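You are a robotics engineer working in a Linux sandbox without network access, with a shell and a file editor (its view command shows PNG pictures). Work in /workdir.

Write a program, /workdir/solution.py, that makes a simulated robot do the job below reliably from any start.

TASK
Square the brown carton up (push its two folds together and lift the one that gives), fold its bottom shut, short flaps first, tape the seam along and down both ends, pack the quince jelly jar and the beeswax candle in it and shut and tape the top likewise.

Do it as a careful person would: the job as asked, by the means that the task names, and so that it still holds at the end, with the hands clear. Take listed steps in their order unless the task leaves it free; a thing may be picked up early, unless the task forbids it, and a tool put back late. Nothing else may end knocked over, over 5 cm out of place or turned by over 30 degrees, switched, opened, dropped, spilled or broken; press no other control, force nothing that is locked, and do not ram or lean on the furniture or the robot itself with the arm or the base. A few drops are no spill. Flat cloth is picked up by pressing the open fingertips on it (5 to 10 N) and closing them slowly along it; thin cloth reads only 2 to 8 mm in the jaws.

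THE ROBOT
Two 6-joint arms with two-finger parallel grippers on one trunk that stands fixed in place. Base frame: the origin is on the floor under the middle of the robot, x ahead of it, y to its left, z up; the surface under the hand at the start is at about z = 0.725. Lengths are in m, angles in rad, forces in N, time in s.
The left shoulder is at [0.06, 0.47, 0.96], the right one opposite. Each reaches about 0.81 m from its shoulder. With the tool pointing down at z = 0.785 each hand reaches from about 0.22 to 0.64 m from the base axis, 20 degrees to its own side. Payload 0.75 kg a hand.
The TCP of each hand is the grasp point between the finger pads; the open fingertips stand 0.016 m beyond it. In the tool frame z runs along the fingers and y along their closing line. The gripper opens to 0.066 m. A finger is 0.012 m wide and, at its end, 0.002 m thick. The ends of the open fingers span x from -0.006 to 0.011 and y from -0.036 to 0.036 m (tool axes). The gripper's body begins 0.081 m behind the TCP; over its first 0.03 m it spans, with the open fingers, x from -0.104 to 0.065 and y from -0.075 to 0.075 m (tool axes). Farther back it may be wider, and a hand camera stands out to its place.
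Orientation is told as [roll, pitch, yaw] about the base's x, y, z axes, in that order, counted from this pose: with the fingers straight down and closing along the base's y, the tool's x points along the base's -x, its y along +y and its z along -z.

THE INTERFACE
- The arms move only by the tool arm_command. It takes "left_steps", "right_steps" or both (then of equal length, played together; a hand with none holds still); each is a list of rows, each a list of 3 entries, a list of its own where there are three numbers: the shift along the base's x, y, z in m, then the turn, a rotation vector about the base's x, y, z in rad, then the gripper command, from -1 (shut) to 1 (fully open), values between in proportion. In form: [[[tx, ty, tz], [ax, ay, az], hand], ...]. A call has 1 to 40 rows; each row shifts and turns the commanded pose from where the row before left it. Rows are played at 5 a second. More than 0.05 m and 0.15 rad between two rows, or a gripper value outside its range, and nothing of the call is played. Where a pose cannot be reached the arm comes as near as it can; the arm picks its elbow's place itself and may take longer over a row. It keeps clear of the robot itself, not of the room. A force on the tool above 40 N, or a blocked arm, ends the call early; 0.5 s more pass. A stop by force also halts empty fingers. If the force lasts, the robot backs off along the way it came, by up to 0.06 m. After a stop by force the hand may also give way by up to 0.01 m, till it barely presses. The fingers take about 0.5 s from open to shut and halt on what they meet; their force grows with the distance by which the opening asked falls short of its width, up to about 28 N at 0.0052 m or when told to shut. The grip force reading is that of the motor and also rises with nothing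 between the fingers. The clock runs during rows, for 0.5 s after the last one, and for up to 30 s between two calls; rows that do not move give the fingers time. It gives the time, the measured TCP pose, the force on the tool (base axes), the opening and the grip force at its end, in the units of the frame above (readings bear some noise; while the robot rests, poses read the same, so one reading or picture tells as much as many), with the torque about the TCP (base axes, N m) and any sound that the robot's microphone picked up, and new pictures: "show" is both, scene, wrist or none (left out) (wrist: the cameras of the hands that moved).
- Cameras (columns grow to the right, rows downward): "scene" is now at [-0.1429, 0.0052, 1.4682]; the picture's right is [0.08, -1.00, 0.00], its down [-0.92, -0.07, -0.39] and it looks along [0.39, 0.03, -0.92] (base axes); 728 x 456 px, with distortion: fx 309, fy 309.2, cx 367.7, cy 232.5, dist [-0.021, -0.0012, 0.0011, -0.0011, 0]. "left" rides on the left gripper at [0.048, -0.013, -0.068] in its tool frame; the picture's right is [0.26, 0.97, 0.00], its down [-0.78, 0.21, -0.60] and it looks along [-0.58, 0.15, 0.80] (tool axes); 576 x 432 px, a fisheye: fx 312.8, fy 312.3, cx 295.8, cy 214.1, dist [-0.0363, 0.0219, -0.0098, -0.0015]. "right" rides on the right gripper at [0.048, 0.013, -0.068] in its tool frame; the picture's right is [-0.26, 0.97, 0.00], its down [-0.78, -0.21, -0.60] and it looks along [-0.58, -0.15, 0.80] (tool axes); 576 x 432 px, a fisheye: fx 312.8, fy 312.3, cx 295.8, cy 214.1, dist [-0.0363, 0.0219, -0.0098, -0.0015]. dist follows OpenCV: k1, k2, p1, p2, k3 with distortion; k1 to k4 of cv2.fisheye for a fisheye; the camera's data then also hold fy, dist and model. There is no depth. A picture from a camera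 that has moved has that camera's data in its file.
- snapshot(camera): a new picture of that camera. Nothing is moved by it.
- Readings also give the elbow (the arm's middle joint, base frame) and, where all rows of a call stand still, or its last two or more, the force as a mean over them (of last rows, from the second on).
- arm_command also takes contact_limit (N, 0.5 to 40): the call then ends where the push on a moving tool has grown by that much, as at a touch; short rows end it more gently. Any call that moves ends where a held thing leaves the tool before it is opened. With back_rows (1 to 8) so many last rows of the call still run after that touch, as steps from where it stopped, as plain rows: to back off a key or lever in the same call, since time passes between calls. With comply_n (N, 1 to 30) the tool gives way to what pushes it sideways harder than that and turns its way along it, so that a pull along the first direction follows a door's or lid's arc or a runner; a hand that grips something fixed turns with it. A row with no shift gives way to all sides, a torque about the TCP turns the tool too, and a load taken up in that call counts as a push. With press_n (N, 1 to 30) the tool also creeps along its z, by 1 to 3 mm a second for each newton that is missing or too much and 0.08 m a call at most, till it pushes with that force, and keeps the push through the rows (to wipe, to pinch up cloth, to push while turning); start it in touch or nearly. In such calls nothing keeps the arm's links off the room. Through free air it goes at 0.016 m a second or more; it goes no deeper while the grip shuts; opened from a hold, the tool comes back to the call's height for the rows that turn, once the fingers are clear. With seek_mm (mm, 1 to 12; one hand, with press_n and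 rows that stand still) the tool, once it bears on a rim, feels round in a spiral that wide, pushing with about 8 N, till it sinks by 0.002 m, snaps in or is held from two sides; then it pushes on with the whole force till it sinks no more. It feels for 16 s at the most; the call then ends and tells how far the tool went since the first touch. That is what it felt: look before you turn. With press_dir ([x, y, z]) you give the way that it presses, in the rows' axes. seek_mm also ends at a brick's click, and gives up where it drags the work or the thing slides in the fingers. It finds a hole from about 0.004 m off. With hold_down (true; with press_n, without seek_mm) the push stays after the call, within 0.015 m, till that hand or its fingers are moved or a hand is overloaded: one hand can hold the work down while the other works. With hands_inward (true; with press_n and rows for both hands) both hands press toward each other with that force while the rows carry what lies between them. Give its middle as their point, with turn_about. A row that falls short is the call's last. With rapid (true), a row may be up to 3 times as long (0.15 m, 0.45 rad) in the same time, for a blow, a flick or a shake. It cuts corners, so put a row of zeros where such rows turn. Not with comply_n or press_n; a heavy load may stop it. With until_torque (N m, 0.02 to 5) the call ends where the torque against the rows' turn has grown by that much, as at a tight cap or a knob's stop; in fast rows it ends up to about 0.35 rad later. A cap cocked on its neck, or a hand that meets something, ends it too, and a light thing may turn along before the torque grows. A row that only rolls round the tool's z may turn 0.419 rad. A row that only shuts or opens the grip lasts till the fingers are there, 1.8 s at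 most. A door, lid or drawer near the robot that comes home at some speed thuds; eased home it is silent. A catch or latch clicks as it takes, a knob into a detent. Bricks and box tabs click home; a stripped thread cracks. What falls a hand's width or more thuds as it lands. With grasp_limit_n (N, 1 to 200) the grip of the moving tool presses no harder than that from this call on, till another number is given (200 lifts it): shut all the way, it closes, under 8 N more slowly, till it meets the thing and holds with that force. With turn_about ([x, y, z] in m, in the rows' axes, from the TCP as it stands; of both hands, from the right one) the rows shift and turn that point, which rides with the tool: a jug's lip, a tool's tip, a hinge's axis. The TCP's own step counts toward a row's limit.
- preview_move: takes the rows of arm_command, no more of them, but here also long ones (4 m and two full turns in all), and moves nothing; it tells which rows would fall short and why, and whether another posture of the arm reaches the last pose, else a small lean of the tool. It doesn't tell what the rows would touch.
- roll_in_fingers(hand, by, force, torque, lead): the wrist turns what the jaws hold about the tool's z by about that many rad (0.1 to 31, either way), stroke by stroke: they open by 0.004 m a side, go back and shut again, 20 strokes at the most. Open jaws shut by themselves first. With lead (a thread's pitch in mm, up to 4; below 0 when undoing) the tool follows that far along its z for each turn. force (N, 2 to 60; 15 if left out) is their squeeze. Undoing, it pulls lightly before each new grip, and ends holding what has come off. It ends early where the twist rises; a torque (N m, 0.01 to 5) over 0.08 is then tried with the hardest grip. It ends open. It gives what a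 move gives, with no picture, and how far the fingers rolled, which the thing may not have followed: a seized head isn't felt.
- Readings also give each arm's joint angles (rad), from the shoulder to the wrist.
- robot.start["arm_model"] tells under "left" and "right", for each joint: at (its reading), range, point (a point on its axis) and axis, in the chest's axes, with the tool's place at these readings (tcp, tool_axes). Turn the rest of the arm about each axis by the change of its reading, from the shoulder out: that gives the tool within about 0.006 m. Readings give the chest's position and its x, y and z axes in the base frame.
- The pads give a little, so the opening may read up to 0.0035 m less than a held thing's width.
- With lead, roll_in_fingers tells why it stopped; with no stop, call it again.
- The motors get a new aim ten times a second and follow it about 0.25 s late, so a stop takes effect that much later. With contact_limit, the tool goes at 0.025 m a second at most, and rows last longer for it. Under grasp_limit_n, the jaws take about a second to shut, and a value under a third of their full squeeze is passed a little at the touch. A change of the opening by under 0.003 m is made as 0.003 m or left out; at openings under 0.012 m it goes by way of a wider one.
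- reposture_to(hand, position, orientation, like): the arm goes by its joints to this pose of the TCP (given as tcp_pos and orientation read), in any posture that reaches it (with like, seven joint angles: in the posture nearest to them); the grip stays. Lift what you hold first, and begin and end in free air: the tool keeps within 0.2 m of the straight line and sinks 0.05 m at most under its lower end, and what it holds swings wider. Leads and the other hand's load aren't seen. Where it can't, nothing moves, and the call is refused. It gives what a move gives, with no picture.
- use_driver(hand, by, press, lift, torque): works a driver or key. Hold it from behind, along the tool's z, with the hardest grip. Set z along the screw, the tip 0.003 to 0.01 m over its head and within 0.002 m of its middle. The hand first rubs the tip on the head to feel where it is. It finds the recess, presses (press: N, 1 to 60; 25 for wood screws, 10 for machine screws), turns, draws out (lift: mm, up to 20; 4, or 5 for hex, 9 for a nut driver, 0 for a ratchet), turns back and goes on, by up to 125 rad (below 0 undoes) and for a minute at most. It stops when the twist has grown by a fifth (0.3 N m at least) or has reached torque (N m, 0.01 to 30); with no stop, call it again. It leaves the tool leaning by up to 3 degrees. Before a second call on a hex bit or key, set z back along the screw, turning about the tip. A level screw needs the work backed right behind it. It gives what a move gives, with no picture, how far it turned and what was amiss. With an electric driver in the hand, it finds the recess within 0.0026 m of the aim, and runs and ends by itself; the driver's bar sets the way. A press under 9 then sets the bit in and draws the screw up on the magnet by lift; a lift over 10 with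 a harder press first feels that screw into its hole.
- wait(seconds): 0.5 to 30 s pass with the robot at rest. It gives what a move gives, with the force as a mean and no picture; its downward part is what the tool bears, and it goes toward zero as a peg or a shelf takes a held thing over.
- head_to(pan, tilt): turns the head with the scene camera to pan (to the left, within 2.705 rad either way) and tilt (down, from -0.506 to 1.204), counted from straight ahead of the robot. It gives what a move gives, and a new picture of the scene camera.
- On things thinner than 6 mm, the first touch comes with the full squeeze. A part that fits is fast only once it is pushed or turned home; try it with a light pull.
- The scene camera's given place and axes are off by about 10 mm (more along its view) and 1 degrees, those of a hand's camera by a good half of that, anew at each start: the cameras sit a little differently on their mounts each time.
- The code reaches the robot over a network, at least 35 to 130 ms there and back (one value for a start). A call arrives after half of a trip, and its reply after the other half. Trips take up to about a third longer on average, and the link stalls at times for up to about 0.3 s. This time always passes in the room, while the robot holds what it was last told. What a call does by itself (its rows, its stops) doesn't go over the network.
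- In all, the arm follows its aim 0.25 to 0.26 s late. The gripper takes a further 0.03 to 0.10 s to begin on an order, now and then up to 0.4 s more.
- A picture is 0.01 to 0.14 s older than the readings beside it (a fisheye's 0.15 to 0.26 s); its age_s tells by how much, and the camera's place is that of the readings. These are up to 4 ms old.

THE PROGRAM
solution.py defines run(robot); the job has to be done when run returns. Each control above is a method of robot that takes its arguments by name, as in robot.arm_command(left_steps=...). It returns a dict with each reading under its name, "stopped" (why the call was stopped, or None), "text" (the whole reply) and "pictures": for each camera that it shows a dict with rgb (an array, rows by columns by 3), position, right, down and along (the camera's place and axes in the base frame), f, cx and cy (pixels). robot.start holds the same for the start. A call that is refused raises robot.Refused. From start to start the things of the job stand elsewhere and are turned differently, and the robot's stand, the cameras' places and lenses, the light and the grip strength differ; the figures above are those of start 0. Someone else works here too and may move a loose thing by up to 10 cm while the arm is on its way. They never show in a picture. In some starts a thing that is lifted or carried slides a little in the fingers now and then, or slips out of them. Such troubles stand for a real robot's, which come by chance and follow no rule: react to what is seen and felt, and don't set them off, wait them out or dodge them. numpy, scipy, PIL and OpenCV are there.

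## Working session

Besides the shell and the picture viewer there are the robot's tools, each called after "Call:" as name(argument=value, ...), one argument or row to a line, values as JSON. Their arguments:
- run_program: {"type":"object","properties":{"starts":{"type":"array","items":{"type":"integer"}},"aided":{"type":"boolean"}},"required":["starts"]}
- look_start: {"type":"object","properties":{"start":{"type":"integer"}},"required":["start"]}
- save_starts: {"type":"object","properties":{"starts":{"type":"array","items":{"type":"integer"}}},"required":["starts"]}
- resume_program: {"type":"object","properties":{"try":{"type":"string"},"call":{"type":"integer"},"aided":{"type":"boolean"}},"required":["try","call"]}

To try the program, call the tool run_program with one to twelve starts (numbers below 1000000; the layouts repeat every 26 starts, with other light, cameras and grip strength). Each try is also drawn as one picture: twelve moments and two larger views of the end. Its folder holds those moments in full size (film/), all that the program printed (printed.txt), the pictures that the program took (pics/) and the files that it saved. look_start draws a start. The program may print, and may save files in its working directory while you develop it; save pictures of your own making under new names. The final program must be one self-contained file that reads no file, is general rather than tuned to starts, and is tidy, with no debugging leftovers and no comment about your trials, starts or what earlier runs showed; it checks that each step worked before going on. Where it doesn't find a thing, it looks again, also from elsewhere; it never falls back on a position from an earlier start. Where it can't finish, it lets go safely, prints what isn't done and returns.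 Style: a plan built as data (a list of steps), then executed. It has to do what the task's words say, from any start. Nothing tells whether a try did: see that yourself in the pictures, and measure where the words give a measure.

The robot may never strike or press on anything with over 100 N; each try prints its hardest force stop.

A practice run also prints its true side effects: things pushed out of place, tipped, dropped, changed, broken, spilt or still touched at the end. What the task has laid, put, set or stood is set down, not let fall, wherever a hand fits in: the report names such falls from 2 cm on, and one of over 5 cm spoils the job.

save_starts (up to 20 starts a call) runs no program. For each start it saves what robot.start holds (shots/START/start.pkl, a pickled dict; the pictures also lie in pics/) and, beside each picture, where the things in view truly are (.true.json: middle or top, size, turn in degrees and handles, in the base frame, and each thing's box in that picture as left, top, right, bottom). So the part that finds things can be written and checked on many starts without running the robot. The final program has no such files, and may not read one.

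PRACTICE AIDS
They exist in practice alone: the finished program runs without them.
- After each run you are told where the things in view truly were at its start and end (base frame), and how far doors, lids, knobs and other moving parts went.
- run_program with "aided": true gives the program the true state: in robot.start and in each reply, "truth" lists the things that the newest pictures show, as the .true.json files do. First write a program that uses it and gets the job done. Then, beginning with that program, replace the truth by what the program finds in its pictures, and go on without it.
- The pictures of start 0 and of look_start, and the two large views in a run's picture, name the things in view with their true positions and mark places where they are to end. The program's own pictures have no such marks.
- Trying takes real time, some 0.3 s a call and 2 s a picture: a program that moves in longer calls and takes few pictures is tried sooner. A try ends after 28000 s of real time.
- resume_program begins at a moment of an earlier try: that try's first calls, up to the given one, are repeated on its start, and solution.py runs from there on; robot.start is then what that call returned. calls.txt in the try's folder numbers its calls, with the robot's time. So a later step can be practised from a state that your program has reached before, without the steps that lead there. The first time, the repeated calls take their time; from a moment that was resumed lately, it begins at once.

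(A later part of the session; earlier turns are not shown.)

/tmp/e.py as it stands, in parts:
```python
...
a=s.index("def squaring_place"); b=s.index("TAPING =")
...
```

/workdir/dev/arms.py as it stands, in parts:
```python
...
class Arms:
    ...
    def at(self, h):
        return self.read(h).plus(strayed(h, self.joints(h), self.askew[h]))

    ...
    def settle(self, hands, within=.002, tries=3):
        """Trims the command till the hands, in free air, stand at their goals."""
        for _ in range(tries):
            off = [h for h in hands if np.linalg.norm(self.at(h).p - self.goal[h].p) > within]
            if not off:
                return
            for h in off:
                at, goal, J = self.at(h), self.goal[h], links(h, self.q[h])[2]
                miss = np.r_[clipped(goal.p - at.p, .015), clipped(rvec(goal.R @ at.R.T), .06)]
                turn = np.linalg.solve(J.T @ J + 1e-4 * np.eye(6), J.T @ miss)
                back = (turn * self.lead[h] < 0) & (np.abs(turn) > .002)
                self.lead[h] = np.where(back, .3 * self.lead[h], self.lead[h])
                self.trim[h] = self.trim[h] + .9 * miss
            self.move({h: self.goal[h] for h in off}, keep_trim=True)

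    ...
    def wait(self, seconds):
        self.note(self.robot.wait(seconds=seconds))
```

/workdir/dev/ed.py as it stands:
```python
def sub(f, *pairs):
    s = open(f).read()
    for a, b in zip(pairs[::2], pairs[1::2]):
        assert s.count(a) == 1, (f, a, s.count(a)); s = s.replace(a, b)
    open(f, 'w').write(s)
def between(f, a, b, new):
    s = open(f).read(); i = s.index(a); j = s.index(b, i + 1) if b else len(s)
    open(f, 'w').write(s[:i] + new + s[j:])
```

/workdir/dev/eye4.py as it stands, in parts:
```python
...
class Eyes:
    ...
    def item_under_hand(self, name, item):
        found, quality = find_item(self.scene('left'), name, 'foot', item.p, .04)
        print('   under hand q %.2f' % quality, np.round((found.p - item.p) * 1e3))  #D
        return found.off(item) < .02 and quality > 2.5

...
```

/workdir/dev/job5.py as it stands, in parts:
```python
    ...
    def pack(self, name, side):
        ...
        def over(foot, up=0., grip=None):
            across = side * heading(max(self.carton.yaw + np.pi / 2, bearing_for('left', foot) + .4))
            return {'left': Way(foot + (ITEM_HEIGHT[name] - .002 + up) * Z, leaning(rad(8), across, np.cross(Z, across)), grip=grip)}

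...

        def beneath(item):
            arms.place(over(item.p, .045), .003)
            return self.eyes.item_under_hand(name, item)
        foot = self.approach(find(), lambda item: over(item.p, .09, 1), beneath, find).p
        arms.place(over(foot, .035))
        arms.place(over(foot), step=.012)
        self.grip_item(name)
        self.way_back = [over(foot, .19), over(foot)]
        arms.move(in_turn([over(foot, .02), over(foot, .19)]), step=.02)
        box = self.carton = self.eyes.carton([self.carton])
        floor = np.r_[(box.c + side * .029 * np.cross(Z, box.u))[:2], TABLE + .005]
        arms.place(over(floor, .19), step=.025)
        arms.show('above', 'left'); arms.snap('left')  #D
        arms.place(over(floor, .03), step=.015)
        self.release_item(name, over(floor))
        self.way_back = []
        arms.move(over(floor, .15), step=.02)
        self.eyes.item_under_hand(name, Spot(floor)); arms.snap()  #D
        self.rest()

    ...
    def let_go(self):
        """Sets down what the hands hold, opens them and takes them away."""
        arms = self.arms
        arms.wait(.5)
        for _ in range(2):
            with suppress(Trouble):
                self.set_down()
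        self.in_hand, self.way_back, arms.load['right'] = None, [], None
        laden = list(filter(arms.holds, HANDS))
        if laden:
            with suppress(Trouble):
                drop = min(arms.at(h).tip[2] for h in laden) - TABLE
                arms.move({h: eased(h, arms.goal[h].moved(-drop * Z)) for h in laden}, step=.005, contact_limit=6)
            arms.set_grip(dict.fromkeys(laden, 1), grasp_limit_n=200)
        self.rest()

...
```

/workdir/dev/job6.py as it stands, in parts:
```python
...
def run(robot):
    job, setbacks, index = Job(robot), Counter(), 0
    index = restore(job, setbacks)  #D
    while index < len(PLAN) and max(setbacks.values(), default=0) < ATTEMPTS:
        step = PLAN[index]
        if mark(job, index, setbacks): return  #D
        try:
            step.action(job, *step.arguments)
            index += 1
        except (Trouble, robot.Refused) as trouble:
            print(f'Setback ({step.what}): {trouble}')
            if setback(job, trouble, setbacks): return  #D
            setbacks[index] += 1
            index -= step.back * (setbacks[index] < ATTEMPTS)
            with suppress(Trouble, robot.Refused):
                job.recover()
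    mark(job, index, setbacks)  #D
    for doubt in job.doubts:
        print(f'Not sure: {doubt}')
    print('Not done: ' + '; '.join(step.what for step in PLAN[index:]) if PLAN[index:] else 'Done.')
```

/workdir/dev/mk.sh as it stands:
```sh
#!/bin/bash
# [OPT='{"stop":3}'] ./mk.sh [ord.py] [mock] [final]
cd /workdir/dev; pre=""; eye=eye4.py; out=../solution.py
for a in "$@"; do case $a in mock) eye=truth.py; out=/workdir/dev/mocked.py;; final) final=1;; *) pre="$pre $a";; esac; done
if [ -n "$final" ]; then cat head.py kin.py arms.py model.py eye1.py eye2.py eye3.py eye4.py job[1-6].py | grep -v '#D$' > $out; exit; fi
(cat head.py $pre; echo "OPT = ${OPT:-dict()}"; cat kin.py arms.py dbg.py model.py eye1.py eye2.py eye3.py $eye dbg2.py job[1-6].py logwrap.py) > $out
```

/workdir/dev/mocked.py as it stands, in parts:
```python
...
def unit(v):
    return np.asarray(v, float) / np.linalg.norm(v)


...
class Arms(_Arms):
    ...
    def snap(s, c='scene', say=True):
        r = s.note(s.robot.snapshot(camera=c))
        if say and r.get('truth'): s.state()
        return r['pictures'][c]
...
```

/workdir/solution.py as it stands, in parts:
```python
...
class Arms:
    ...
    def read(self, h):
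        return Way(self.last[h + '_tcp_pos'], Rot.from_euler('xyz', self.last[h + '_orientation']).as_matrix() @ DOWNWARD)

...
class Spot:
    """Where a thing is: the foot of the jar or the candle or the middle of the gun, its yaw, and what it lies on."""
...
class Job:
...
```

```bash
cd /workdir/dev; cp -r /workdir/dev_bak17 /workdir/dev_bak17b 2>/dev/null; python3 - <<'E'
from ed import *
sub('job5.py', "self.way_back = [over(foot, .19), over(foot)]", "self.way_back = [over(foot, .19), over(foot, .025)]")
sub('job5.py', "        arms.wait(.5)\n        for _ in range(2):", "        arms.wait(2)\n        for _ in range(2):")
sub('arms.py', '''        """Trims the command till the hands, in free air, stand at their goals."""
        for _ in range(tries):
            off = [h for h in hands if np.linalg.norm(self.at(h).p - self.goal[h].p) > within]
''', '''        """Trims the command till the hands stand at their goals, unless something is in their way."""
        def short(h):
            miss = self.goal[h].p - self.at(h).p
            return np.linalg.norm(miss) > within and unit(miss) @ self.last[h + '_ft_force'] > -20
        for _ in range(tries):
            off = list(filter(short, hands))
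''')
E
cat eye1.py eye2.py
```

```text
BOARD = np.array([-.241, .168, .591, .851])


def blurred(image, sigma):
    return cv2.GaussianBlur(image, (0, 0), sigma)


def pixels(image, uv):
    """The image's values at rows of places between its pixels; nought outside it."""
    uv = uv.astype(np.float32)
    return cv2.remap(image, uv[..., 0], uv[..., 1], cv2.INTER_LINEAR)


class View:
    """A picture with its camera. mount: how far the camera is shifted and turned, in its own axes."""

    def __init__(self, picture, mount):
        self.fisheye, self.dist = picture.get('model') == 'fisheye', np.array(picture['dist'], float)
        scale = 1 / 3 if self.fisheye else 1
        self.rgb = cv2.resize(np.asarray(picture['rgb'], np.float32), None, fx=scale, fy=scale, interpolation=cv2.INTER_AREA)
        axes = Rot.from_matrix(np.column_stack([picture[k] for k in ('right', 'down', 'along')])).as_matrix()
        self.place, self.axes = picture['position'] + axes @ mount[:3], axes @ rot(mount[3:])
        self.focal = scale * np.array([picture['f'], picture['fy']])
        self.centre = scale * (np.array([picture['cx'], picture['cy']]) + .5) - .5

    def project(self, points):
        q = (points - self.place) @ self.axes
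        if self.fisheye:
            aside = np.hypot(q[..., :1], q[..., 1:2]) + 1e-9
            angle = np.minimum(np.arctan2(aside, q[..., 2:]), 1.4)
            return q[..., :2] / aside * angle * np.polyval([*self.dist[::-1], 1], angle ** 2) * self.focal + self.centre
        k1, k2, p1, p2, k3 = self.dist
        x, y = q[..., 0] / q[..., 2], q[..., 1] / q[..., 2]
        r2 = np.minimum(x * x + y * y, 4)
        grow = 1 + r2 * (k1 + r2 * (k2 + r2 * k3)) + 2 * (p1 * y + p2 * x)
        return np.stack([x * grow + p2 * r2, y * grow + p1 * r2], -1) * self.focal + self.centre

    def inside(self, uv, margin=2):
        return ((uv > margin) & (uv < np.array(self.rgb.shape[1::-1]) - 1 - margin)).all(-1)

    def across(self, points, tangents):
        """Where points of edges lie in the picture, and the way across the edges there."""
        uv = self.project(points)
        along = self.project(points + .001 * tangents) - uv
        return uv, along[..., ::-1] * [1, -1] / (np.linalg.norm(along, axis=-1, keepdims=True) + 1e-9)


def board_outline():
    back, front, side, top = BOARD
    corners = np.array([[front, side, top], [front, -side, top], [back, -side, top], [back, side, top]])
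    sides = list(zip(corners, np.roll(corners, -1, 0)))
    return np.vstack([np.linspace(a, b, 74)[2:-2] for a, b in sides]), np.repeat([unit(b - a) for a, b in sides], 70, 0)


def board_edges(view, reach):
    """Points of the outline of the robot's black board, where they are seen, and the way across the edge there."""
    points, tangents = board_outline()
    uv, out = view.across(points, tangents)
    offsets = np.arange(-reach, reach + .1, .25)
    ahead = ((points - view.place) @ view.axes[:, 2] > .2) & view.inside(uv, reach + 1)
    points, uv, out = points[ahead], uv[ahead], out[ahead]
    profile = pixels(blurred(view.rgb, .7), uv[:, None] + offsets[:, None] * out[:, None])
    if reach > 5:
        hue = profile / (profile.sum(-1, keepdims=True) + 20)
        hue -= hue.mean(-1, keepdims=True)
        coloured = np.linalg.norm(hue - np.median(hue[:, :8], (0, 1)), axis=-1) > .05
        found, good = offsets[coloured.argmax(1)], coloured.any(1) & ~coloured[:, 0]
    else:
        energy = (np.diff(profile, axis=1) ** 2).sum(-1) ** 2
        found, good = energy @ (offsets[1:] - .125) / (energy.sum(1) + 1e-9), energy.max(1) > 6 * energy[:, [0, -1]].max(1) + 4
    return points[good], (uv + found[:, None] * out)[good], out[good]


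def camera_mount(pictures):
    """How the scene camera truly sits, from the outline of the robot's own board."""
    mount = np.zeros(6)
    for reach in (28, 10, 3, 3):
        seen = [board_edges(View(picture, mount), reach) for picture in pictures]

        def misses(mount):
            off = [((View(picture, mount).project(points) - uv) * out).sum(1) for picture, (points, uv, out) in zip(pictures, seen)]
            return np.r_[np.concatenate(off) / (reach / 10), mount / [.02, .02, .03, .04, .04, .04]]
        mount = least_squares(misses, mount, loss='cauchy' if reach < 20 else 'soft_l1', x_scale=.01).x
    return mount


TABLE_COLOUR, TAPE = np.float32([230, 190, 145]), .048


def ramp(values, nought, one):
    return np.clip((values - nought) / (one - nought), 0, 1).astype(np.float32)


class Scene(View):
    """A view with its colours balanced on the table, and with maps of its edges' strength and slant."""

    def __init__(self, picture, mount):
        super().__init__(picture, mount)
        smooth = blurred(self.rgb, .7)
        table = pixels(smooth, self.project(grid(np.linspace(.26, .62, 40), np.linspace(-.5, .5, 80), [TABLE])[None]))[0]
        wood = (table[:, 0] > 1.05 * table[:, 1]) & (table[:, 0] > .6 * np.percentile(table[:, 0], 97))
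        red, green, blue = np.moveaxis(smooth * (TABLE_COLOUR / np.median(table[wood], 0) if wood.sum() > 20 else 1), -1, 0)
        self.light = red + green + blue
        self.warm, self.green = (red - blue) / (self.light + 40), (green - red) / (self.light + 40)
        grey = (np.abs(self.warm - .02) < .06) & (np.abs(self.green + .02) < .035) & (self.light < 500)
        _, parts, sizes, _ = cv2.connectedComponentsWithStats(cv2.morphologyEx(grey.astype(np.uint8), cv2.MORPH_OPEN, np.ones((4, 4), np.uint8)))
        self.robot = ((parts > 0) & (sizes[parts, cv2.CC_STAT_AREA] > 160)).astype(np.uint8)
        hidden = cv2.dilate(self.robot, np.ones((6, 6), np.uint8)).astype(np.float32)
        down, right = np.gradient(np.dstack([np.log(self.light + 60), 5 * self.warm, 3 * self.green]), axis=(0, 1))
        slant = blurred(np.dstack([(right * right - down * down).sum(-1), 2 * (right * down).sum(-1)]), .8)
        energy = np.linalg.norm(slant, axis=-1, keepdims=True) + 1e-9
        slant *= np.log1p(energy / .02 ** 2) ** .6 / energy * (1 - hidden[..., None])
        fine = np.dstack([slant, hidden]).astype(np.float32)
        self.maps = fine, blurred(fine, 1.3), blurred(fine, 2.5)
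        self.colours = {'green': ramp(self.green, 0, .05), 'sage': ramp(self.green, -.05, -.01), 'orange': ramp(self.warm, .19, .25),
                        'red': ramp(self.green, -.12, -.2), 'gold': ramp(self.warm, .22, .28) * ramp(self.green, -.2, -.14),
                        'pale': ramp(self.warm, .36, .26) * ramp(self.green, .04, .01),
                        'black': ramp(self.warm, .2, .14) * ramp(self.green, .05, .02) * ramp(self.light, 340, 250),
                        'white': ramp(self.warm, .1, .07) * ramp(self.green, .02, 0) * ramp(self.light, 450, 520)}

    def hue(self, colour, points):
        """For rows of points: what share of them has this colour."""
        return pixels(self.colours[colour], self.project(points)).mean(-1)

    def edginess(self, points, tangents, level):
        """For rows of points on edges: how well the picture bears each out, and how far it is hidden."""
        uv, n = self.across(points, tangents)
        a, b, hidden = np.moveaxis(pixels(self.maps[level], uv), -1, 0)
        return a * (n[..., 0] ** 2 - n[..., 1] ** 2) + 2 * b * n[..., 0] * n[..., 1], hidden


def climb(score, start, spread, levels=(2, 2, 1, 1, 1, 0, 0, 0, 0, 0, 0, 0), count=160):
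    """The best parameters near start. score takes rows of them and how blurred a picture to use."""
    draw, mean, cov = np.random.default_rng(0), np.array(start, float), np.diag(np.square(spread) + 1e-12)
    for level in levels:
        tried = mean + draw.standard_normal((count, len(mean))) @ np.linalg.cholesky(cov).T
        best = tried[np.argsort(-score(tried, level))[:count // 8]] - mean
        mean, cov = mean + best.mean(0), .25 * cov + .75 * best.T @ best / len(best)
    return mean


def peaks(tried, scores, apart, count):
    """The best few rows that lie apart from each other."""
    found = []
    for _ in range(count):
        found.append(tried[scores.argmax()])
        scores = np.where((np.abs(tried - found[-1]) < apart).all(1), -np.inf, scores)
    return found


def grid(*axes):
    return np.stack(np.meshgrid(*axes), -1).reshape(-1, len(axes))


class CartonModel:
    """The carton's panels and edges, as sums of its axes u, d and t, its walls' normals and its flaps' ways."""

    def __init__(self, carton):
        self.stance = carton.stance
        u, d, t, short, long, *flaps = np.eye(9)
        other_shut = carton.stance == 'upright' or (carton.stance == 'lying' and carton.taped)
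        self.panels, lines = [], []
        for i, (side, is_long) in enumerate(((-1, 0), (1, 0), (-1, 1), (1, 1))):
            way, half, out = (u, LONG / 2, side * long) if is_long else (d, WIDE / 2, side * short)
            middle = side * (WIDE / 2 * d if is_long else LONG / 2 * u) + CARD / 2 * out
            corner = middle - half * way - WALL / 2 * t
            self.panels.append((corner, 2 * half * way, WALL * t))
            if is_long:
                lines += [(corner + k * LONG * u + CARD / 2 * (2 * k - 1) * short, WALL * t, 1) for k in (0, 1)]
            ends = (1, flaps[i], carton.flaps[i] > .3), (-1, -out if other_shut else -t, other_shut)
            for end, flap, folded in ends:
                inset = 0 if is_long else .004
                hinge, width = middle + end * (WALL / 2 - inset) * t - (half - .002) * way, 2 * (half - .002) * way
                lines.append((hinge, width, 1 if folded else .4))
                if end > 0 or not other_shut:
                    self.panels.append((hinge, width, FLAP * flap))
                    lines += [(hinge, FLAP * flap, 1), (hinge + width, FLAP * flap, 1), (hinge + FLAP * flap, width, 1)]
        if carton.taped and carton.stance != 'lying':
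            for edge in (-TAPE / 2 * d, TAPE / 2 * d):
                start = edge + (WALL + CARD) / 2 * t - (LONG / 2 + CARD) * u
                lines += [(start, (LONG + 2 * CARD) * u, 1), (start, -3 * CELL * t, 1)]
        samples = [(a + k * b, b / np.abs(b).max(), weight) for a, b, weight in lines
                   for n in [int(np.abs(b).max() / .011)] for k in (np.arange(n) + .5) / n]
        self.points, self.tangents, self.weights = map(np.array, zip(*samples))

    def axes(self, rows):
        """rows: x, y, yaw, angle, and the folds of the short flaps, the near one and the far one."""
        x, y, yaw, angle, *folds = (column[:, None] for column in np.atleast_2d(rows).T)
        u, level = np.cos(yaw) * X + np.sin(yaw) * Y, np.cos(yaw) * Y - np.sin(yaw) * X
        up = Z + 0 * u
        long, t, z = (up, -level, CARD + WIDE / 2 * np.sin(angle)) if self.stance == 'lying' else (level, up, HEIGHT[self.stance])
        d, short = np.cos(angle) * u + np.sin(angle) * long, np.sin(angle) * u - np.cos(angle) * long
        flaps = [np.cos(fold) * t - np.sin(fold) * out for fold, out in zip([folds[0]] + folds, (-short, short, -long, long))]
        return (x * X + y * Y + (TABLE + z) * Z)[:, None], np.stack([u, d, t, short, long] + flaps, 1)

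    def in_view(self, row, eye):
        """Which of the edges' points no panel hides."""
        centre, axes = (a[0] for a in self.axes(row))
        points, seen = centre + self.points @ axes, True
        rays = eye - points
        for corner, a, b in np.array(self.panels) @ axes:
            normal = np.cross(a, b)
            far = (centre + corner - points) @ normal / (rays @ normal + 1e-12)
            on = (points + far[:, None] * rays - centre - corner) @ np.linalg.pinv([a, b])
            seen &= ~((far > .003) & (np.abs(on - .5) < .5).all(1))
        return seen

    def scorer(self, scene, row, every=1):
        """Scores rows of parameters by the edges that are in view at this one."""
        k = np.flatnonzero(self.in_view(row, scene.place))[::every]

        def score(rows, level, hidden_worth=.4):
            centre, axes = self.axes(rows)
            edge, hidden = scene.edginess(centre + self.points[k] @ axes, self.tangents[k] @ axes, level)
            return (edge + hidden_worth * hidden) @ self.weights[k] / self.weights[k].sum()
        return score

    def fit(self, scene, row, spread):
        row = climb(self.scorer(scene, row, 2), row, spread, (2, 1, 1, 1, 0, 0))
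        row = climb(self.scorer(scene, row), row, .3 * spread, (0,) * 6)
        return self.scorer(scene, row)(row, 0)[0], row

    def sheared(self, row, angle, side):
        """The row with another angle, the near or the far wall staying in its place."""
        new = row + np.r_[0, 0, 0, angle, 0, 0, 0]
        new[:2] += side * WIDE / 2 * (self.axes(new)[1][0, 1] - self.axes(row)[1][0, 1])[:2]
        return new


def find_carton(scene, prior, rigid=False):
    """The carton, in the stance of prior and within a hand's width of it, and how well it fits.
    If rigid, it keeps the shape of prior."""
    model, folds = CartonModel(prior), prior.flaps[1:]
    loose = np.where((folds > .3) & (folds[1] < 1.4), .1, .02) * (prior.stance != 'lying')

    def best(starts):
        fits = [model.fit(scene, row, np.r_[.004, .004, .035, np.r_[.04 * (row[3] > .1), loose] * (not rigid)]) for row in starts]
        return max(fits, key=lambda fit: fit[0])[1]
    angles = rad([2, 25, 50, 70, 88]) if prior.stance == 'lying' and not prior.taped else rad([80, 89, 98])
    starts, shifts = [prior.row], np.arange(-.128, .129, .008)
    for angle in [prior.angle] if rigid else angles:
        tried = grid(prior.x + shifts, prior.y + shifts, prior.yaw + rad(np.arange(-42, 43, 6)), [angle], *folds[:, None])
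        scores = model.scorer(scene, tried[len(tried) // 2], 3)(tried, 2)
        starts += peaks(tried, scores, np.r_[.02, .02, .2, np.ones(4)], 2)
    row = best(starts)
    if row[3] > .1 and not rigid:
        row = best([row] + [model.sheared(np.r_[row[:4], folds], angle, side) for angle in (-.12, .12) for side in (-1, 1)])
    found = prior.but(x=row[0], y=row[1], yaw=row[2], angle=max(row[3], rad(2)), flaps=row[[4, 4, 5, 6]])
    return found, model.scorer(scene, row)(row, 0)[0]
```

```bash
cd /workdir/dev; cat eye3.py eye4.py
```

```text
class Rod:
    """A round rod or, with a higher power, a boxy one, along the last of its axes. colours: of its side and its ends."""

    def __init__(self, centre, size, colours, axes=np.eye(3), power=2):
        self.centre, self.half, self.colours, self.axes, self.power = np.array(centre), np.array(size) / 2, colours, axes, power
        turn = np.linspace(0, 2 * np.pi, int(np.clip(size[0] * 500, 14, 48)), endpoint=False) + .1
        ring = np.c_[np.cos(turn), np.sin(turn), 0 * turn]
        self.ring = ring / np.linalg.norm(ring, power, axis=1, keepdims=True) * self.half @ axes.T
        self.end, self.along = self.half[2] * axes[:, 2], np.linspace(-.9, .9, 2 + int(size[2] / .007))[:, None]

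    def holds(self, points):
        q = np.abs((points - self.centre) @ self.axes) / (self.half - .0008)
        return (np.linalg.norm(q[..., :2], self.power, axis=-1) < 1) & (q[..., 2] < 1)

    def edges(self, eye):
        """Points of the rims and of the outline seen from the eye, and their tangents."""
        way = np.cross(self.axes[:, 2], eye - self.centre) @ self.axes * self.half
        outline = np.sign(way) * np.abs(way) ** (1 / (self.power - 1))
        outline = outline / np.linalg.norm(outline, self.power) * self.half @ self.axes.T
        round_ = np.roll(self.ring, 1, 0) - np.roll(self.ring, -1, 0)
        points = [self.ring + self.end, self.ring - self.end, self.along * self.end + outline, self.along * self.end - outline]
        tangents = np.vstack([round_, round_, np.tile(self.end, (2 * len(self.along), 1))])
        return self.centre + np.vstack(points), tangents / np.linalg.norm(tangents, axis=1, keepdims=True)

    def patches(self):
        sides = [(self.ring[::2, None] + half * self.end).reshape(-1, 3) for half in np.array_split(.8 * self.along, 2)]
        ends = np.vstack([k * self.ring[::2] + end * self.end for k in (.5, .82) for end in (-1, 1)])
        return [(self.centre + points, self.colours[i // 2]) for i, points in enumerate(sides + [ends]) if self.colours[i // 2]]


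class Plate:
    """A thin polygon at a height z, its corners going round to the left."""

    def __init__(self, corners, z):
        self.corners = np.c_[corners, np.full(len(corners), z)]
        self.sides = np.roll(self.corners, -1, 0) - self.corners

    def holds(self, points):
        inward = np.cross(Z, self.sides) / np.linalg.norm(self.sides, axis=1, keepdims=True)
        return (points @ inward.T > (self.corners * inward).sum(1) + .0008).all(-1) & (np.abs(points[..., 2] - self.corners[0, 2]) < .0012)

    def edges(self, eye):
        samples = [(corner + far * unit(side), unit(side)) for corner, side in zip(self.corners, self.sides)
                   for far in np.arange(0, np.linalg.norm(side), .007)]
        return [np.array(column) for column in zip(*samples)]

    def patches(self):
        return []


def unhidden(points, eye, rods):
    rays = (eye - points) / np.linalg.norm(eye - points, axis=1, keepdims=True)
    path = points + np.arange(0, .16, .002)[:, None, None] * rays
    return ~np.any([rod.holds(path).any(0) for rod in rods], 0)


def rods_scorer(scene, rods, pose, row, hiders=(), strict=False):
    """Scores rows of parameters by the edges and colours that are in view at this one. pose gives their origins and axes.
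    If strict, no colour may be wanting."""
    origin, axes = (a[0] for a in pose(np.array([row])))

    def in_view(points):
        return unhidden(points, eye, rods) & unhidden(origin + points @ axes.T, scene.place, hiders)
    eye = (scene.place - origin) @ axes
    points, tangents = (np.vstack(a) for a in zip(*[rod.edges(eye) for rod in rods]))
    points, tangents = (a[in_view(points)] for a in (points, tangents))
    patches = [(spots[seen], colour) for rod in rods for spots, colour in rod.patches() for seen in [in_view(spots)] if seen.sum() > 2]

    def score(rows, level, hidden_worth=.4):
        origin, axes = pose(rows)
        origin, axes = origin[:, None], axes.transpose(0, 2, 1)
        edge, hidden = scene.edginess(origin + points @ axes, tangents @ axes, level)
        hues = np.array([scene.hue(colour, origin + spots @ axes) for spots, colour in patches])
        return ((edge + hidden_worth * hidden).mean(1) + 1.5 * hues.mean(0)) * (ramp(hues.min(0), 0, .6) if strict else 1)
    return score


BOARD_ROD = Rod([(BOARD[0] + BOARD[1]) / 2, 0, BOARD[3] - .005], [BOARD[1] - BOARD[0], 2 * BOARD[2], .01], (None, None), power=40)
GUN_ROLL = np.array([-.1055, .059, -.001])
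GUN = [Rod(GUN_ROLL, [.105, .105, .049], ('orange', 'orange')),
       Rod(GUN_ROLL, [.072, .072, .052], (None, 'sage')),
       Rod([0, 0, 0], [.024, .024, .052], (None, 'black')),
       Rod([-.231, .033, 0], [.034, .02, .125], ('green', 'green'), Ry(np.pi / 2), 4)]
GUN_PLATE = Plate([[-.181, .072], [-.181, .019], [0, -.008], [.007, 0], [-.077, .07]], -.028)
LABEL, WAX = Rod(.027 * Z, [.048, .048, .027], ('pale', None)), Rod(.0275 * Z, [.046, .046, .055], ('orange', 'orange'))
ITEMS = {JAR: {'foot': [LABEL, Rod(.0535 * Z, [.047, .047, .024], ('orange', 'orange')), Rod(.021 * Z, [.047, .047, .042], (None, None))],
               'side': [LABEL, Rod(.061 * Z, [.047, .047, .01], ('gold', None))] + [Rod(z * Z, [.047, .047, .013], ('red', None)) for z in (.007, .047)]},
         CANDLE: {'foot': [WAX], 'side': [WAX]}}


def on_level(z, tilt=np.eye(3), middle=np.zeros(3)):
    """Makes origins and axes of rows of the middle's x and y, and the yaw."""
    def pose(rows):
        axes = Rot.from_rotvec(rows[:, 2:] * Z).as_matrix() @ tilt
        return np.c_[rows[:, :2], np.full(len(rows), z)] - axes @ middle, axes
    return pose


def circle(radius, count=16):
    return radius * np.array([heading(a) for a in np.arange(count) * 2 * np.pi / count])


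def find_gun(scene):
    """The gun, however it lies on the table, and how well it fits. Its handle is looked for at the greenest spots."""
    handle, parts, fits = GUN[-1].centre, GUN + [GUN_PLATE], []
    spots = grid(np.arange(.18, .92, .01), np.arange(-.72, .1, .01), [TABLE + .025])
    spots = spots[np.argsort(-scene.hue('green', spots[:, None] + circle(.004, 4)))[:130]]
    for lie, (tilt, height) in GUN_LIES.items():
        pose = on_level(TABLE + height + tilt[2] @ (handle - GUN_MASS), tilt, handle)
        for yaws in rad(np.arange(-217, 140, 15)).reshape(4, -1):
            tried = np.array([[x, y, yaw] for x, y, _ in spots for yaw in yaws])
            row = tried[rods_scorer(scene, parts, pose, tried[len(yaws) // 2])(tried, 2).argmax()]
            score = rods_scorer(scene, parts, pose, row)
            row = climb(score, row, [.007, .007, .08], (2, 1, 1, 0, 0, 0, 0), 80)
            origin, axes = (a[0] for a in pose(row[None]))
            fits.append((Spot(origin + axes @ GUN_MASS, wrapped(row[2]), lie), score(row[None], 0, 0)[0]))
    find_gun.all = fits  #D
    return max(fits, key=lambda fit: fit[1])


def find_held_gun(scene, roller, axes, hand, hiders):
    """The gun's roller and axes near the given ones, and how well they fit.
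    It lies flat between the pads, but may have swivelled there, and the wrist may have rolled within its play."""
    spread = np.array([.006, .0035, .005, .06, .11, .13])
    pivot, level = axes.T @ (hand.p - roller), rot(np.cross(hand.R[:, 1], axes[:, 1])) @ axes

    def pose(rows):
        turned = Rot.from_rotvec(rows[:, 3:] @ hand.R.T).as_matrix() @ level
        return hand.p + rows[:, :3] @ hand.R.T - turned @ pivot, turned

    def fit(row, share, levels):
        likeness = rods_scorer(scene, GUN, pose, row, [*hiders, BOARD_ROD])

        def score(rows, level):
            return likeness(rows, level) - .02 * ((rows / spread) ** 2).sum(1)
        row = climb(score, row, share * spread, levels)
        return score(row[None], 0)[0], row
    starts = (0, 0), (-.14, 0), (.14, 0), (0, -.17), (0, .17)
    row = max((fit(np.r_[0, 0, 0, 0, start], .7, (2, 2, 1, 1, 1, 0)) for start in starts), key=lambda fit: fit[0])[1]
    quality, row = fit(row, .3, (1, 0, 0, 0, 0, 0, 0))
    return tuple(a[0] for a in pose(row[None])), quality


def find_item(scene, name, lie='foot', around=(.45, .27), reach=.28):
    """A thing on the tray or on the table, and how well it fits."""
    tilt, height = ITEM_LIES[lie]

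    def scorer(row, z):
        return rods_scorer(scene, ITEMS[name][lie], on_level(z + height, tilt), row, strict=True)

    def fit(row):
        z = TRAY if scene.hue('green', np.r_[row[:2], TRAY] + circle(.035)[None])[0] > .25 else TABLE
        for levels in (1, 1, 0), (0, 0, 0):
            row = climb(scorer(row, z), row, [.004, .004, .15 * (lie == 'side')], levels, 80)
        return Spot(np.r_[row[:2], z + height], row[2], lie), scorer(row, z)(row[None], 0, 0)[0]
    shifts, starts = np.arange(-reach, reach, .006), []
    for yaw in rad(np.arange(0, 360, 30 if lie == 'side' else 360)):
        tried = grid(around[0] + shifts, around[1] + shifts, [yaw])
        starts += peaks(tried, scorer(np.r_[around[:2], yaw], TRAY)(tried, 1), [.02, .02, 1], 4)
    return max(map(fit, starts), key=lambda fit: fit[1])


WORKING_GAZE, OTHER_GAZES = (0., .95), ((.4, 1.15), (-.4, 1.15))
ENOUGH = {'carton': 1.27, 'tape gun': 2., JAR: 2.85, CANDLE: 2.85, f'toppled {JAR}': 1., f'toppled {CANDLE}': 2.7}


class Eyes:
    def __init__(self, arms):
        self.arms, self.mount = arms, np.zeros(6)

    def gaze(self, pan, tilt):
        return self.arms.note(self.arms.robot.head_to(pan=pan, tilt=tilt))['pictures']['scene']

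    def calibrate(self):
        self.mount = camera_mount([self.gaze(*gaze) for gaze in ((.6, 1.2), (-.6, 1.2), (0., 1.2), WORKING_GAZE)])

    def scene(self, camera='scene'):
        picture = self.arms.note(self.arms.robot.snapshot(camera=camera))['pictures'][camera]
        return Scene(picture, self.mount * (camera == 'scene'))

    def search(self, name, finder):
        """What the finder sees well enough, if need be with the head turned elsewhere."""
        found, quality = finder(self.scene())
        if quality < ENOUGH[name]:
            print('   not seen', name, 'q %.2f' % quality)  #D
            others = [finder(Scene(self.gaze(*gaze), self.mount)) for gaze in OTHER_GAZES]
            found, quality = max(others, key=lambda fit: fit[1])
            self.gaze(*WORKING_GAZE)
        self.report(name, found, quality)  #D
        demand(quality >= ENOUGH[name], f'the {name} is not to be seen')
        return found

    def carton(self, priors):
        return self.search('carton', lambda scene: max((find_carton(scene, prior) for prior in priors), key=lambda fit: fit[1]))

    def carton_stayed(self, carton, within=.009):
        found, quality = find_carton(self.scene(), carton, rigid=True)
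        if self.arms.now: self.arms.state()  #D
        print('   stayed? %.0f mm q %.2f' % (found.off(carton) * 1e3, quality))  #D
        return found.off(carton) < within and quality > 1.05

    def gun(self):
        return self.search('tape gun', find_gun)

    def gun_stayed(self, gun):
        found, quality = find_gun(self.scene())
        print('   gun stayed? %.0f mm q %.2f' % (found.off(gun) * 1e3, quality))  #D
        return found.off(gun) < .008 and quality > ENOUGH['tape gun']

    def held_gun(self, roller, axes, hand, box, on_seam):
        """The gun's roller and axes; the given ones, if too little of it shows. The seam's height tells how far away it is."""
        hider = Rod(box.top - .085 * Z, [LONG + 2 * CARD, WIDE + 2 * CARD, .17], (None, None), Rz(box.yaw), 40)
        scene = self.scene()
        seen, quality = find_held_gun(scene, roller, axes, hand, [hider])
        self.report('held', (seen, (roller, axes)), quality)  #D
        roller, axes = seen if quality > 1.6 else (roller, axes)
        ray = roller - scene.place
        return roller + on_seam * np.clip(box.on_seam(0)[2] - roller[2], -.02, .02) * ray / ray[2], axes

    def item(self, name):
        with suppress(Trouble):
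            return self.search(name, lambda scene: find_item(scene, name))
        return self.search(f'toppled {name}', lambda scene: find_item(scene, name, 'side'))

    def item_under_hand(self, name, item):
        found, quality = find_item(self.scene('left'), name, 'foot', item.p, .04)
        print('   under hand q %.2f' % quality, np.round((found.p - item.p) * 1e3))  #D
        return found.off(item) < .02 and quality > 2.5

    def clutter(self):
        """Points of the table that other things take up, and those of them that tall things do."""
        scene, spots = self.scene(), grid(np.arange(.22, .8, .006), np.arange(-.45, .55, .006), [TABLE])
        specks = spots[:, None] + circle(.003, 4)
        tray = spots[(scene.hue('green', specks + .012 * Z) > .7) & (spots[:, 1] > 0)]
        tall = [spots[scene.hue('white', specks) > .7], X[None]]
        gun, quality = find_gun(scene)
        if quality > ENOUGH['tape gun']:
            tall += [gun.point(point)[None] for rod in GUN for point in rod.edges(Y + Z)[0]]
        for name in ITEMS:
            item, quality = find_item(scene, name)
            if quality > ENOUGH[name]:
                tall.append(item.p + circle(.025))
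        return np.vstack(tall + [tray])[:, :2], np.vstack(tall)[:, :2]

    def bare_pieces(self, box):
        """How many pieces of the strip are wanting on the seam and at the top of the near end."""
        scene = self.scene()
        seam = [box.top + (k - 5.5) * CELL * box.u + CARD / 2 * Z for k in range(12)]
        spots = np.array(seam + [box.top - (LONG / 2 + CARD) * box.u - down * Z for down in (.008, .023)])[:, None]
        on, beside = (scene.project(spots + np.outer([-aside, aside], box.d)) for aside in (.01, .043))
        orange = scene.warm + scene.light / 2200
        print('   tape', pixels(orange, on).mean(1).round(2), pixels(orange, beside).mean(1).round(2))  #D
        return int((pixels(orange, on).mean(1) < np.median(pixels(orange, beside)) + .075).sum())
```

```bash
cd /workdir/dev; for d in ../runs/110_* ../runs/105_*; do grep -A0 -B1 -h "under hand" $d/log.txt | grep -A1 "^down" | grep "under hand" | sed 's/  */ /g; s/under hand//' | tr '\n' ' '; echo; done | head -24; python3 -c "
import numpy as np; print(np.__version__, np.linalg.LinAlgError.__mro__)"
```

```text
  q 3.48 [10. -8. -5.]   q 3.38 [ 5. -11. -5.] 
  q 3.07 [ 3. -10. -5.]   q 3.84 [14. 6. -5.] 
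  q 3.32 [-6. 4. -5.]   q 3.17 [-2. -6. -5.] 
  q 3.11 [ 9. 14. -5.]   q 4.03 [ 6. 4. -5.] 
  q 3.44 [ 1. 3. -5.]   q 3.92 [ 9. 6. -5.] 
  q 3.13 [-20. 0. -5.]   q 3.80 [-14. -6. -5.] 
  q 3.25 [-15. -14. -5.]   q 3.33 [-27. -12. -5.] 
  q 2.83 [-14. -1. -5.]   q 3.69 [-22. -7. -5.] 
  q 3.48 [ 3. 2. -5.]   q 3.88 [ 9. 4. -5.] 
  q 3.26 [-6. -9. -5.]   q 3.91 [-13. -1. -5.] 

  q 3.26 [ 9. 7. -5.]   q 3.88 [12. -1. -5.] 
  q 3.58 [14. 3. -5.]   q 3.92 [ 8. 3. -5.] 
  q 3.19 [ 8. 5. -5.]   q 3.96 [ 9. 13. -5.] 
  q 3.20 [-1. 10. -5.]   q 3.66 [12. 4. -5.] 
  q 3.46 [-4. -5. -5.]   q 3.86 [ 4. 7. -5.] 
  q 3.64 [ 1. 2. -5.]   q 3.92 [19. -2. -5.] 
  q 3.63 [ 3. 9. -5.]   q 3.99 [-2. -1. -5.] 
  q 3.45 [-5. 1. -5.]   q 3.89 [-13. -0. -5.] 
  q 3.41 [-9. -6. -5.]   q 3.80 [-8. -8. -5.] 
2.3.5 (<class 'numpy.linalg.LinAlgError'>, <class 'ValueError'>, <class 'Exception'>, <class 'BaseException'>, <class 'object'>)
```

```bash
cd /workdir/dev; python3 - <<'E'
from ed import *
sub('job5.py', """        self.eyes.item_under_hand(name, Spot(floor)); arms.snap()  #D
""", """        if not self.eyes.item_under_hand(name, Spot(floor), .045):
            self.doubts.append(f'the {name} is not seen standing in the carton')
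""")
sub('eye4.py', "def item_under_hand(self, name, item):", "def item_under_hand(self, name, item, within=.02):")
sub('eye4.py', "return found.off(item) < .02 and quality > 2.5", "return found.off(item) < within and quality > 2.5")
sub('job6.py', """    job, setbacks, index = Job(robot), Counter(), 0
""", """    job, setbacks, index, mishaps = Job(robot), Counter(), 0, (Trouble, robot.Refused, ValueError)
""")
sub('job6.py', "except (Trouble, robot.Refused) as trouble:", "except mishaps as trouble:")
sub('job6.py', "with suppress(Trouble, robot.Refused):", "with suppress(*mishaps):")
E
./mk.sh final; python3 -m py_compile ../solution.py; python3 -m pyflakes ../solution.py 2>&1 | head; grep -n -E "#D|MOCK|\.world|\.show\(|report|told|\.all =|snap\(|OPT|restore\(|mark\(|print\(|open\(" ../solution.py; python3 - <<'E'
import ast,builtins,re
src=open('/workdir/solution.py').read(); t=ast.parse(src)
defs=[n.name for n in ast.walk(t) if isinstance(n,(ast.FunctionDef,ast.ClassDef))]
top=[x.id for n in t.body if isinstance(n,ast.Assign) for tt in n.targets for x in ast.walk(tt) if isinstance(x,ast.Name)]
print('unused', [d for d in set(defs+top) if len(re.findall(r'\b'+d+r'\b',src))<2])
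stored={x.id for x in ast.walk(t) if isinstance(x,ast.Name) and isinstance(x.ctx,ast.Store)}|set(defs)|{a.arg for a in ast.walk(t) if isinstance(a,ast.arg)}|{(a.asname or a.name) for n in ast.walk(t) if isinstance(n,(ast.Import,ast.ImportFrom)) for a in n.names}
print('undefined', {x.id for x in ast.walk(t) if isinstance(x,ast.Name)}-stored-set(dir(builtins)))
print(max(map(len,src.splitlines())))
E
```

```text
python3.13: No module named pyflakes
186:        """The force that a point of the hand's load exerts along a way, told by the joints with the least friction."""
1803:            print(f'Setback ({step.what}): {trouble}')
1809:        print(f'Not sure: {doubt}')
1810:    print('Not done: ' + '; '.join(step.what for step in PLAN[index:]) if PLAN[index:] else 'Done.')
unused ['run']
undefined {'trouble'}
163
```

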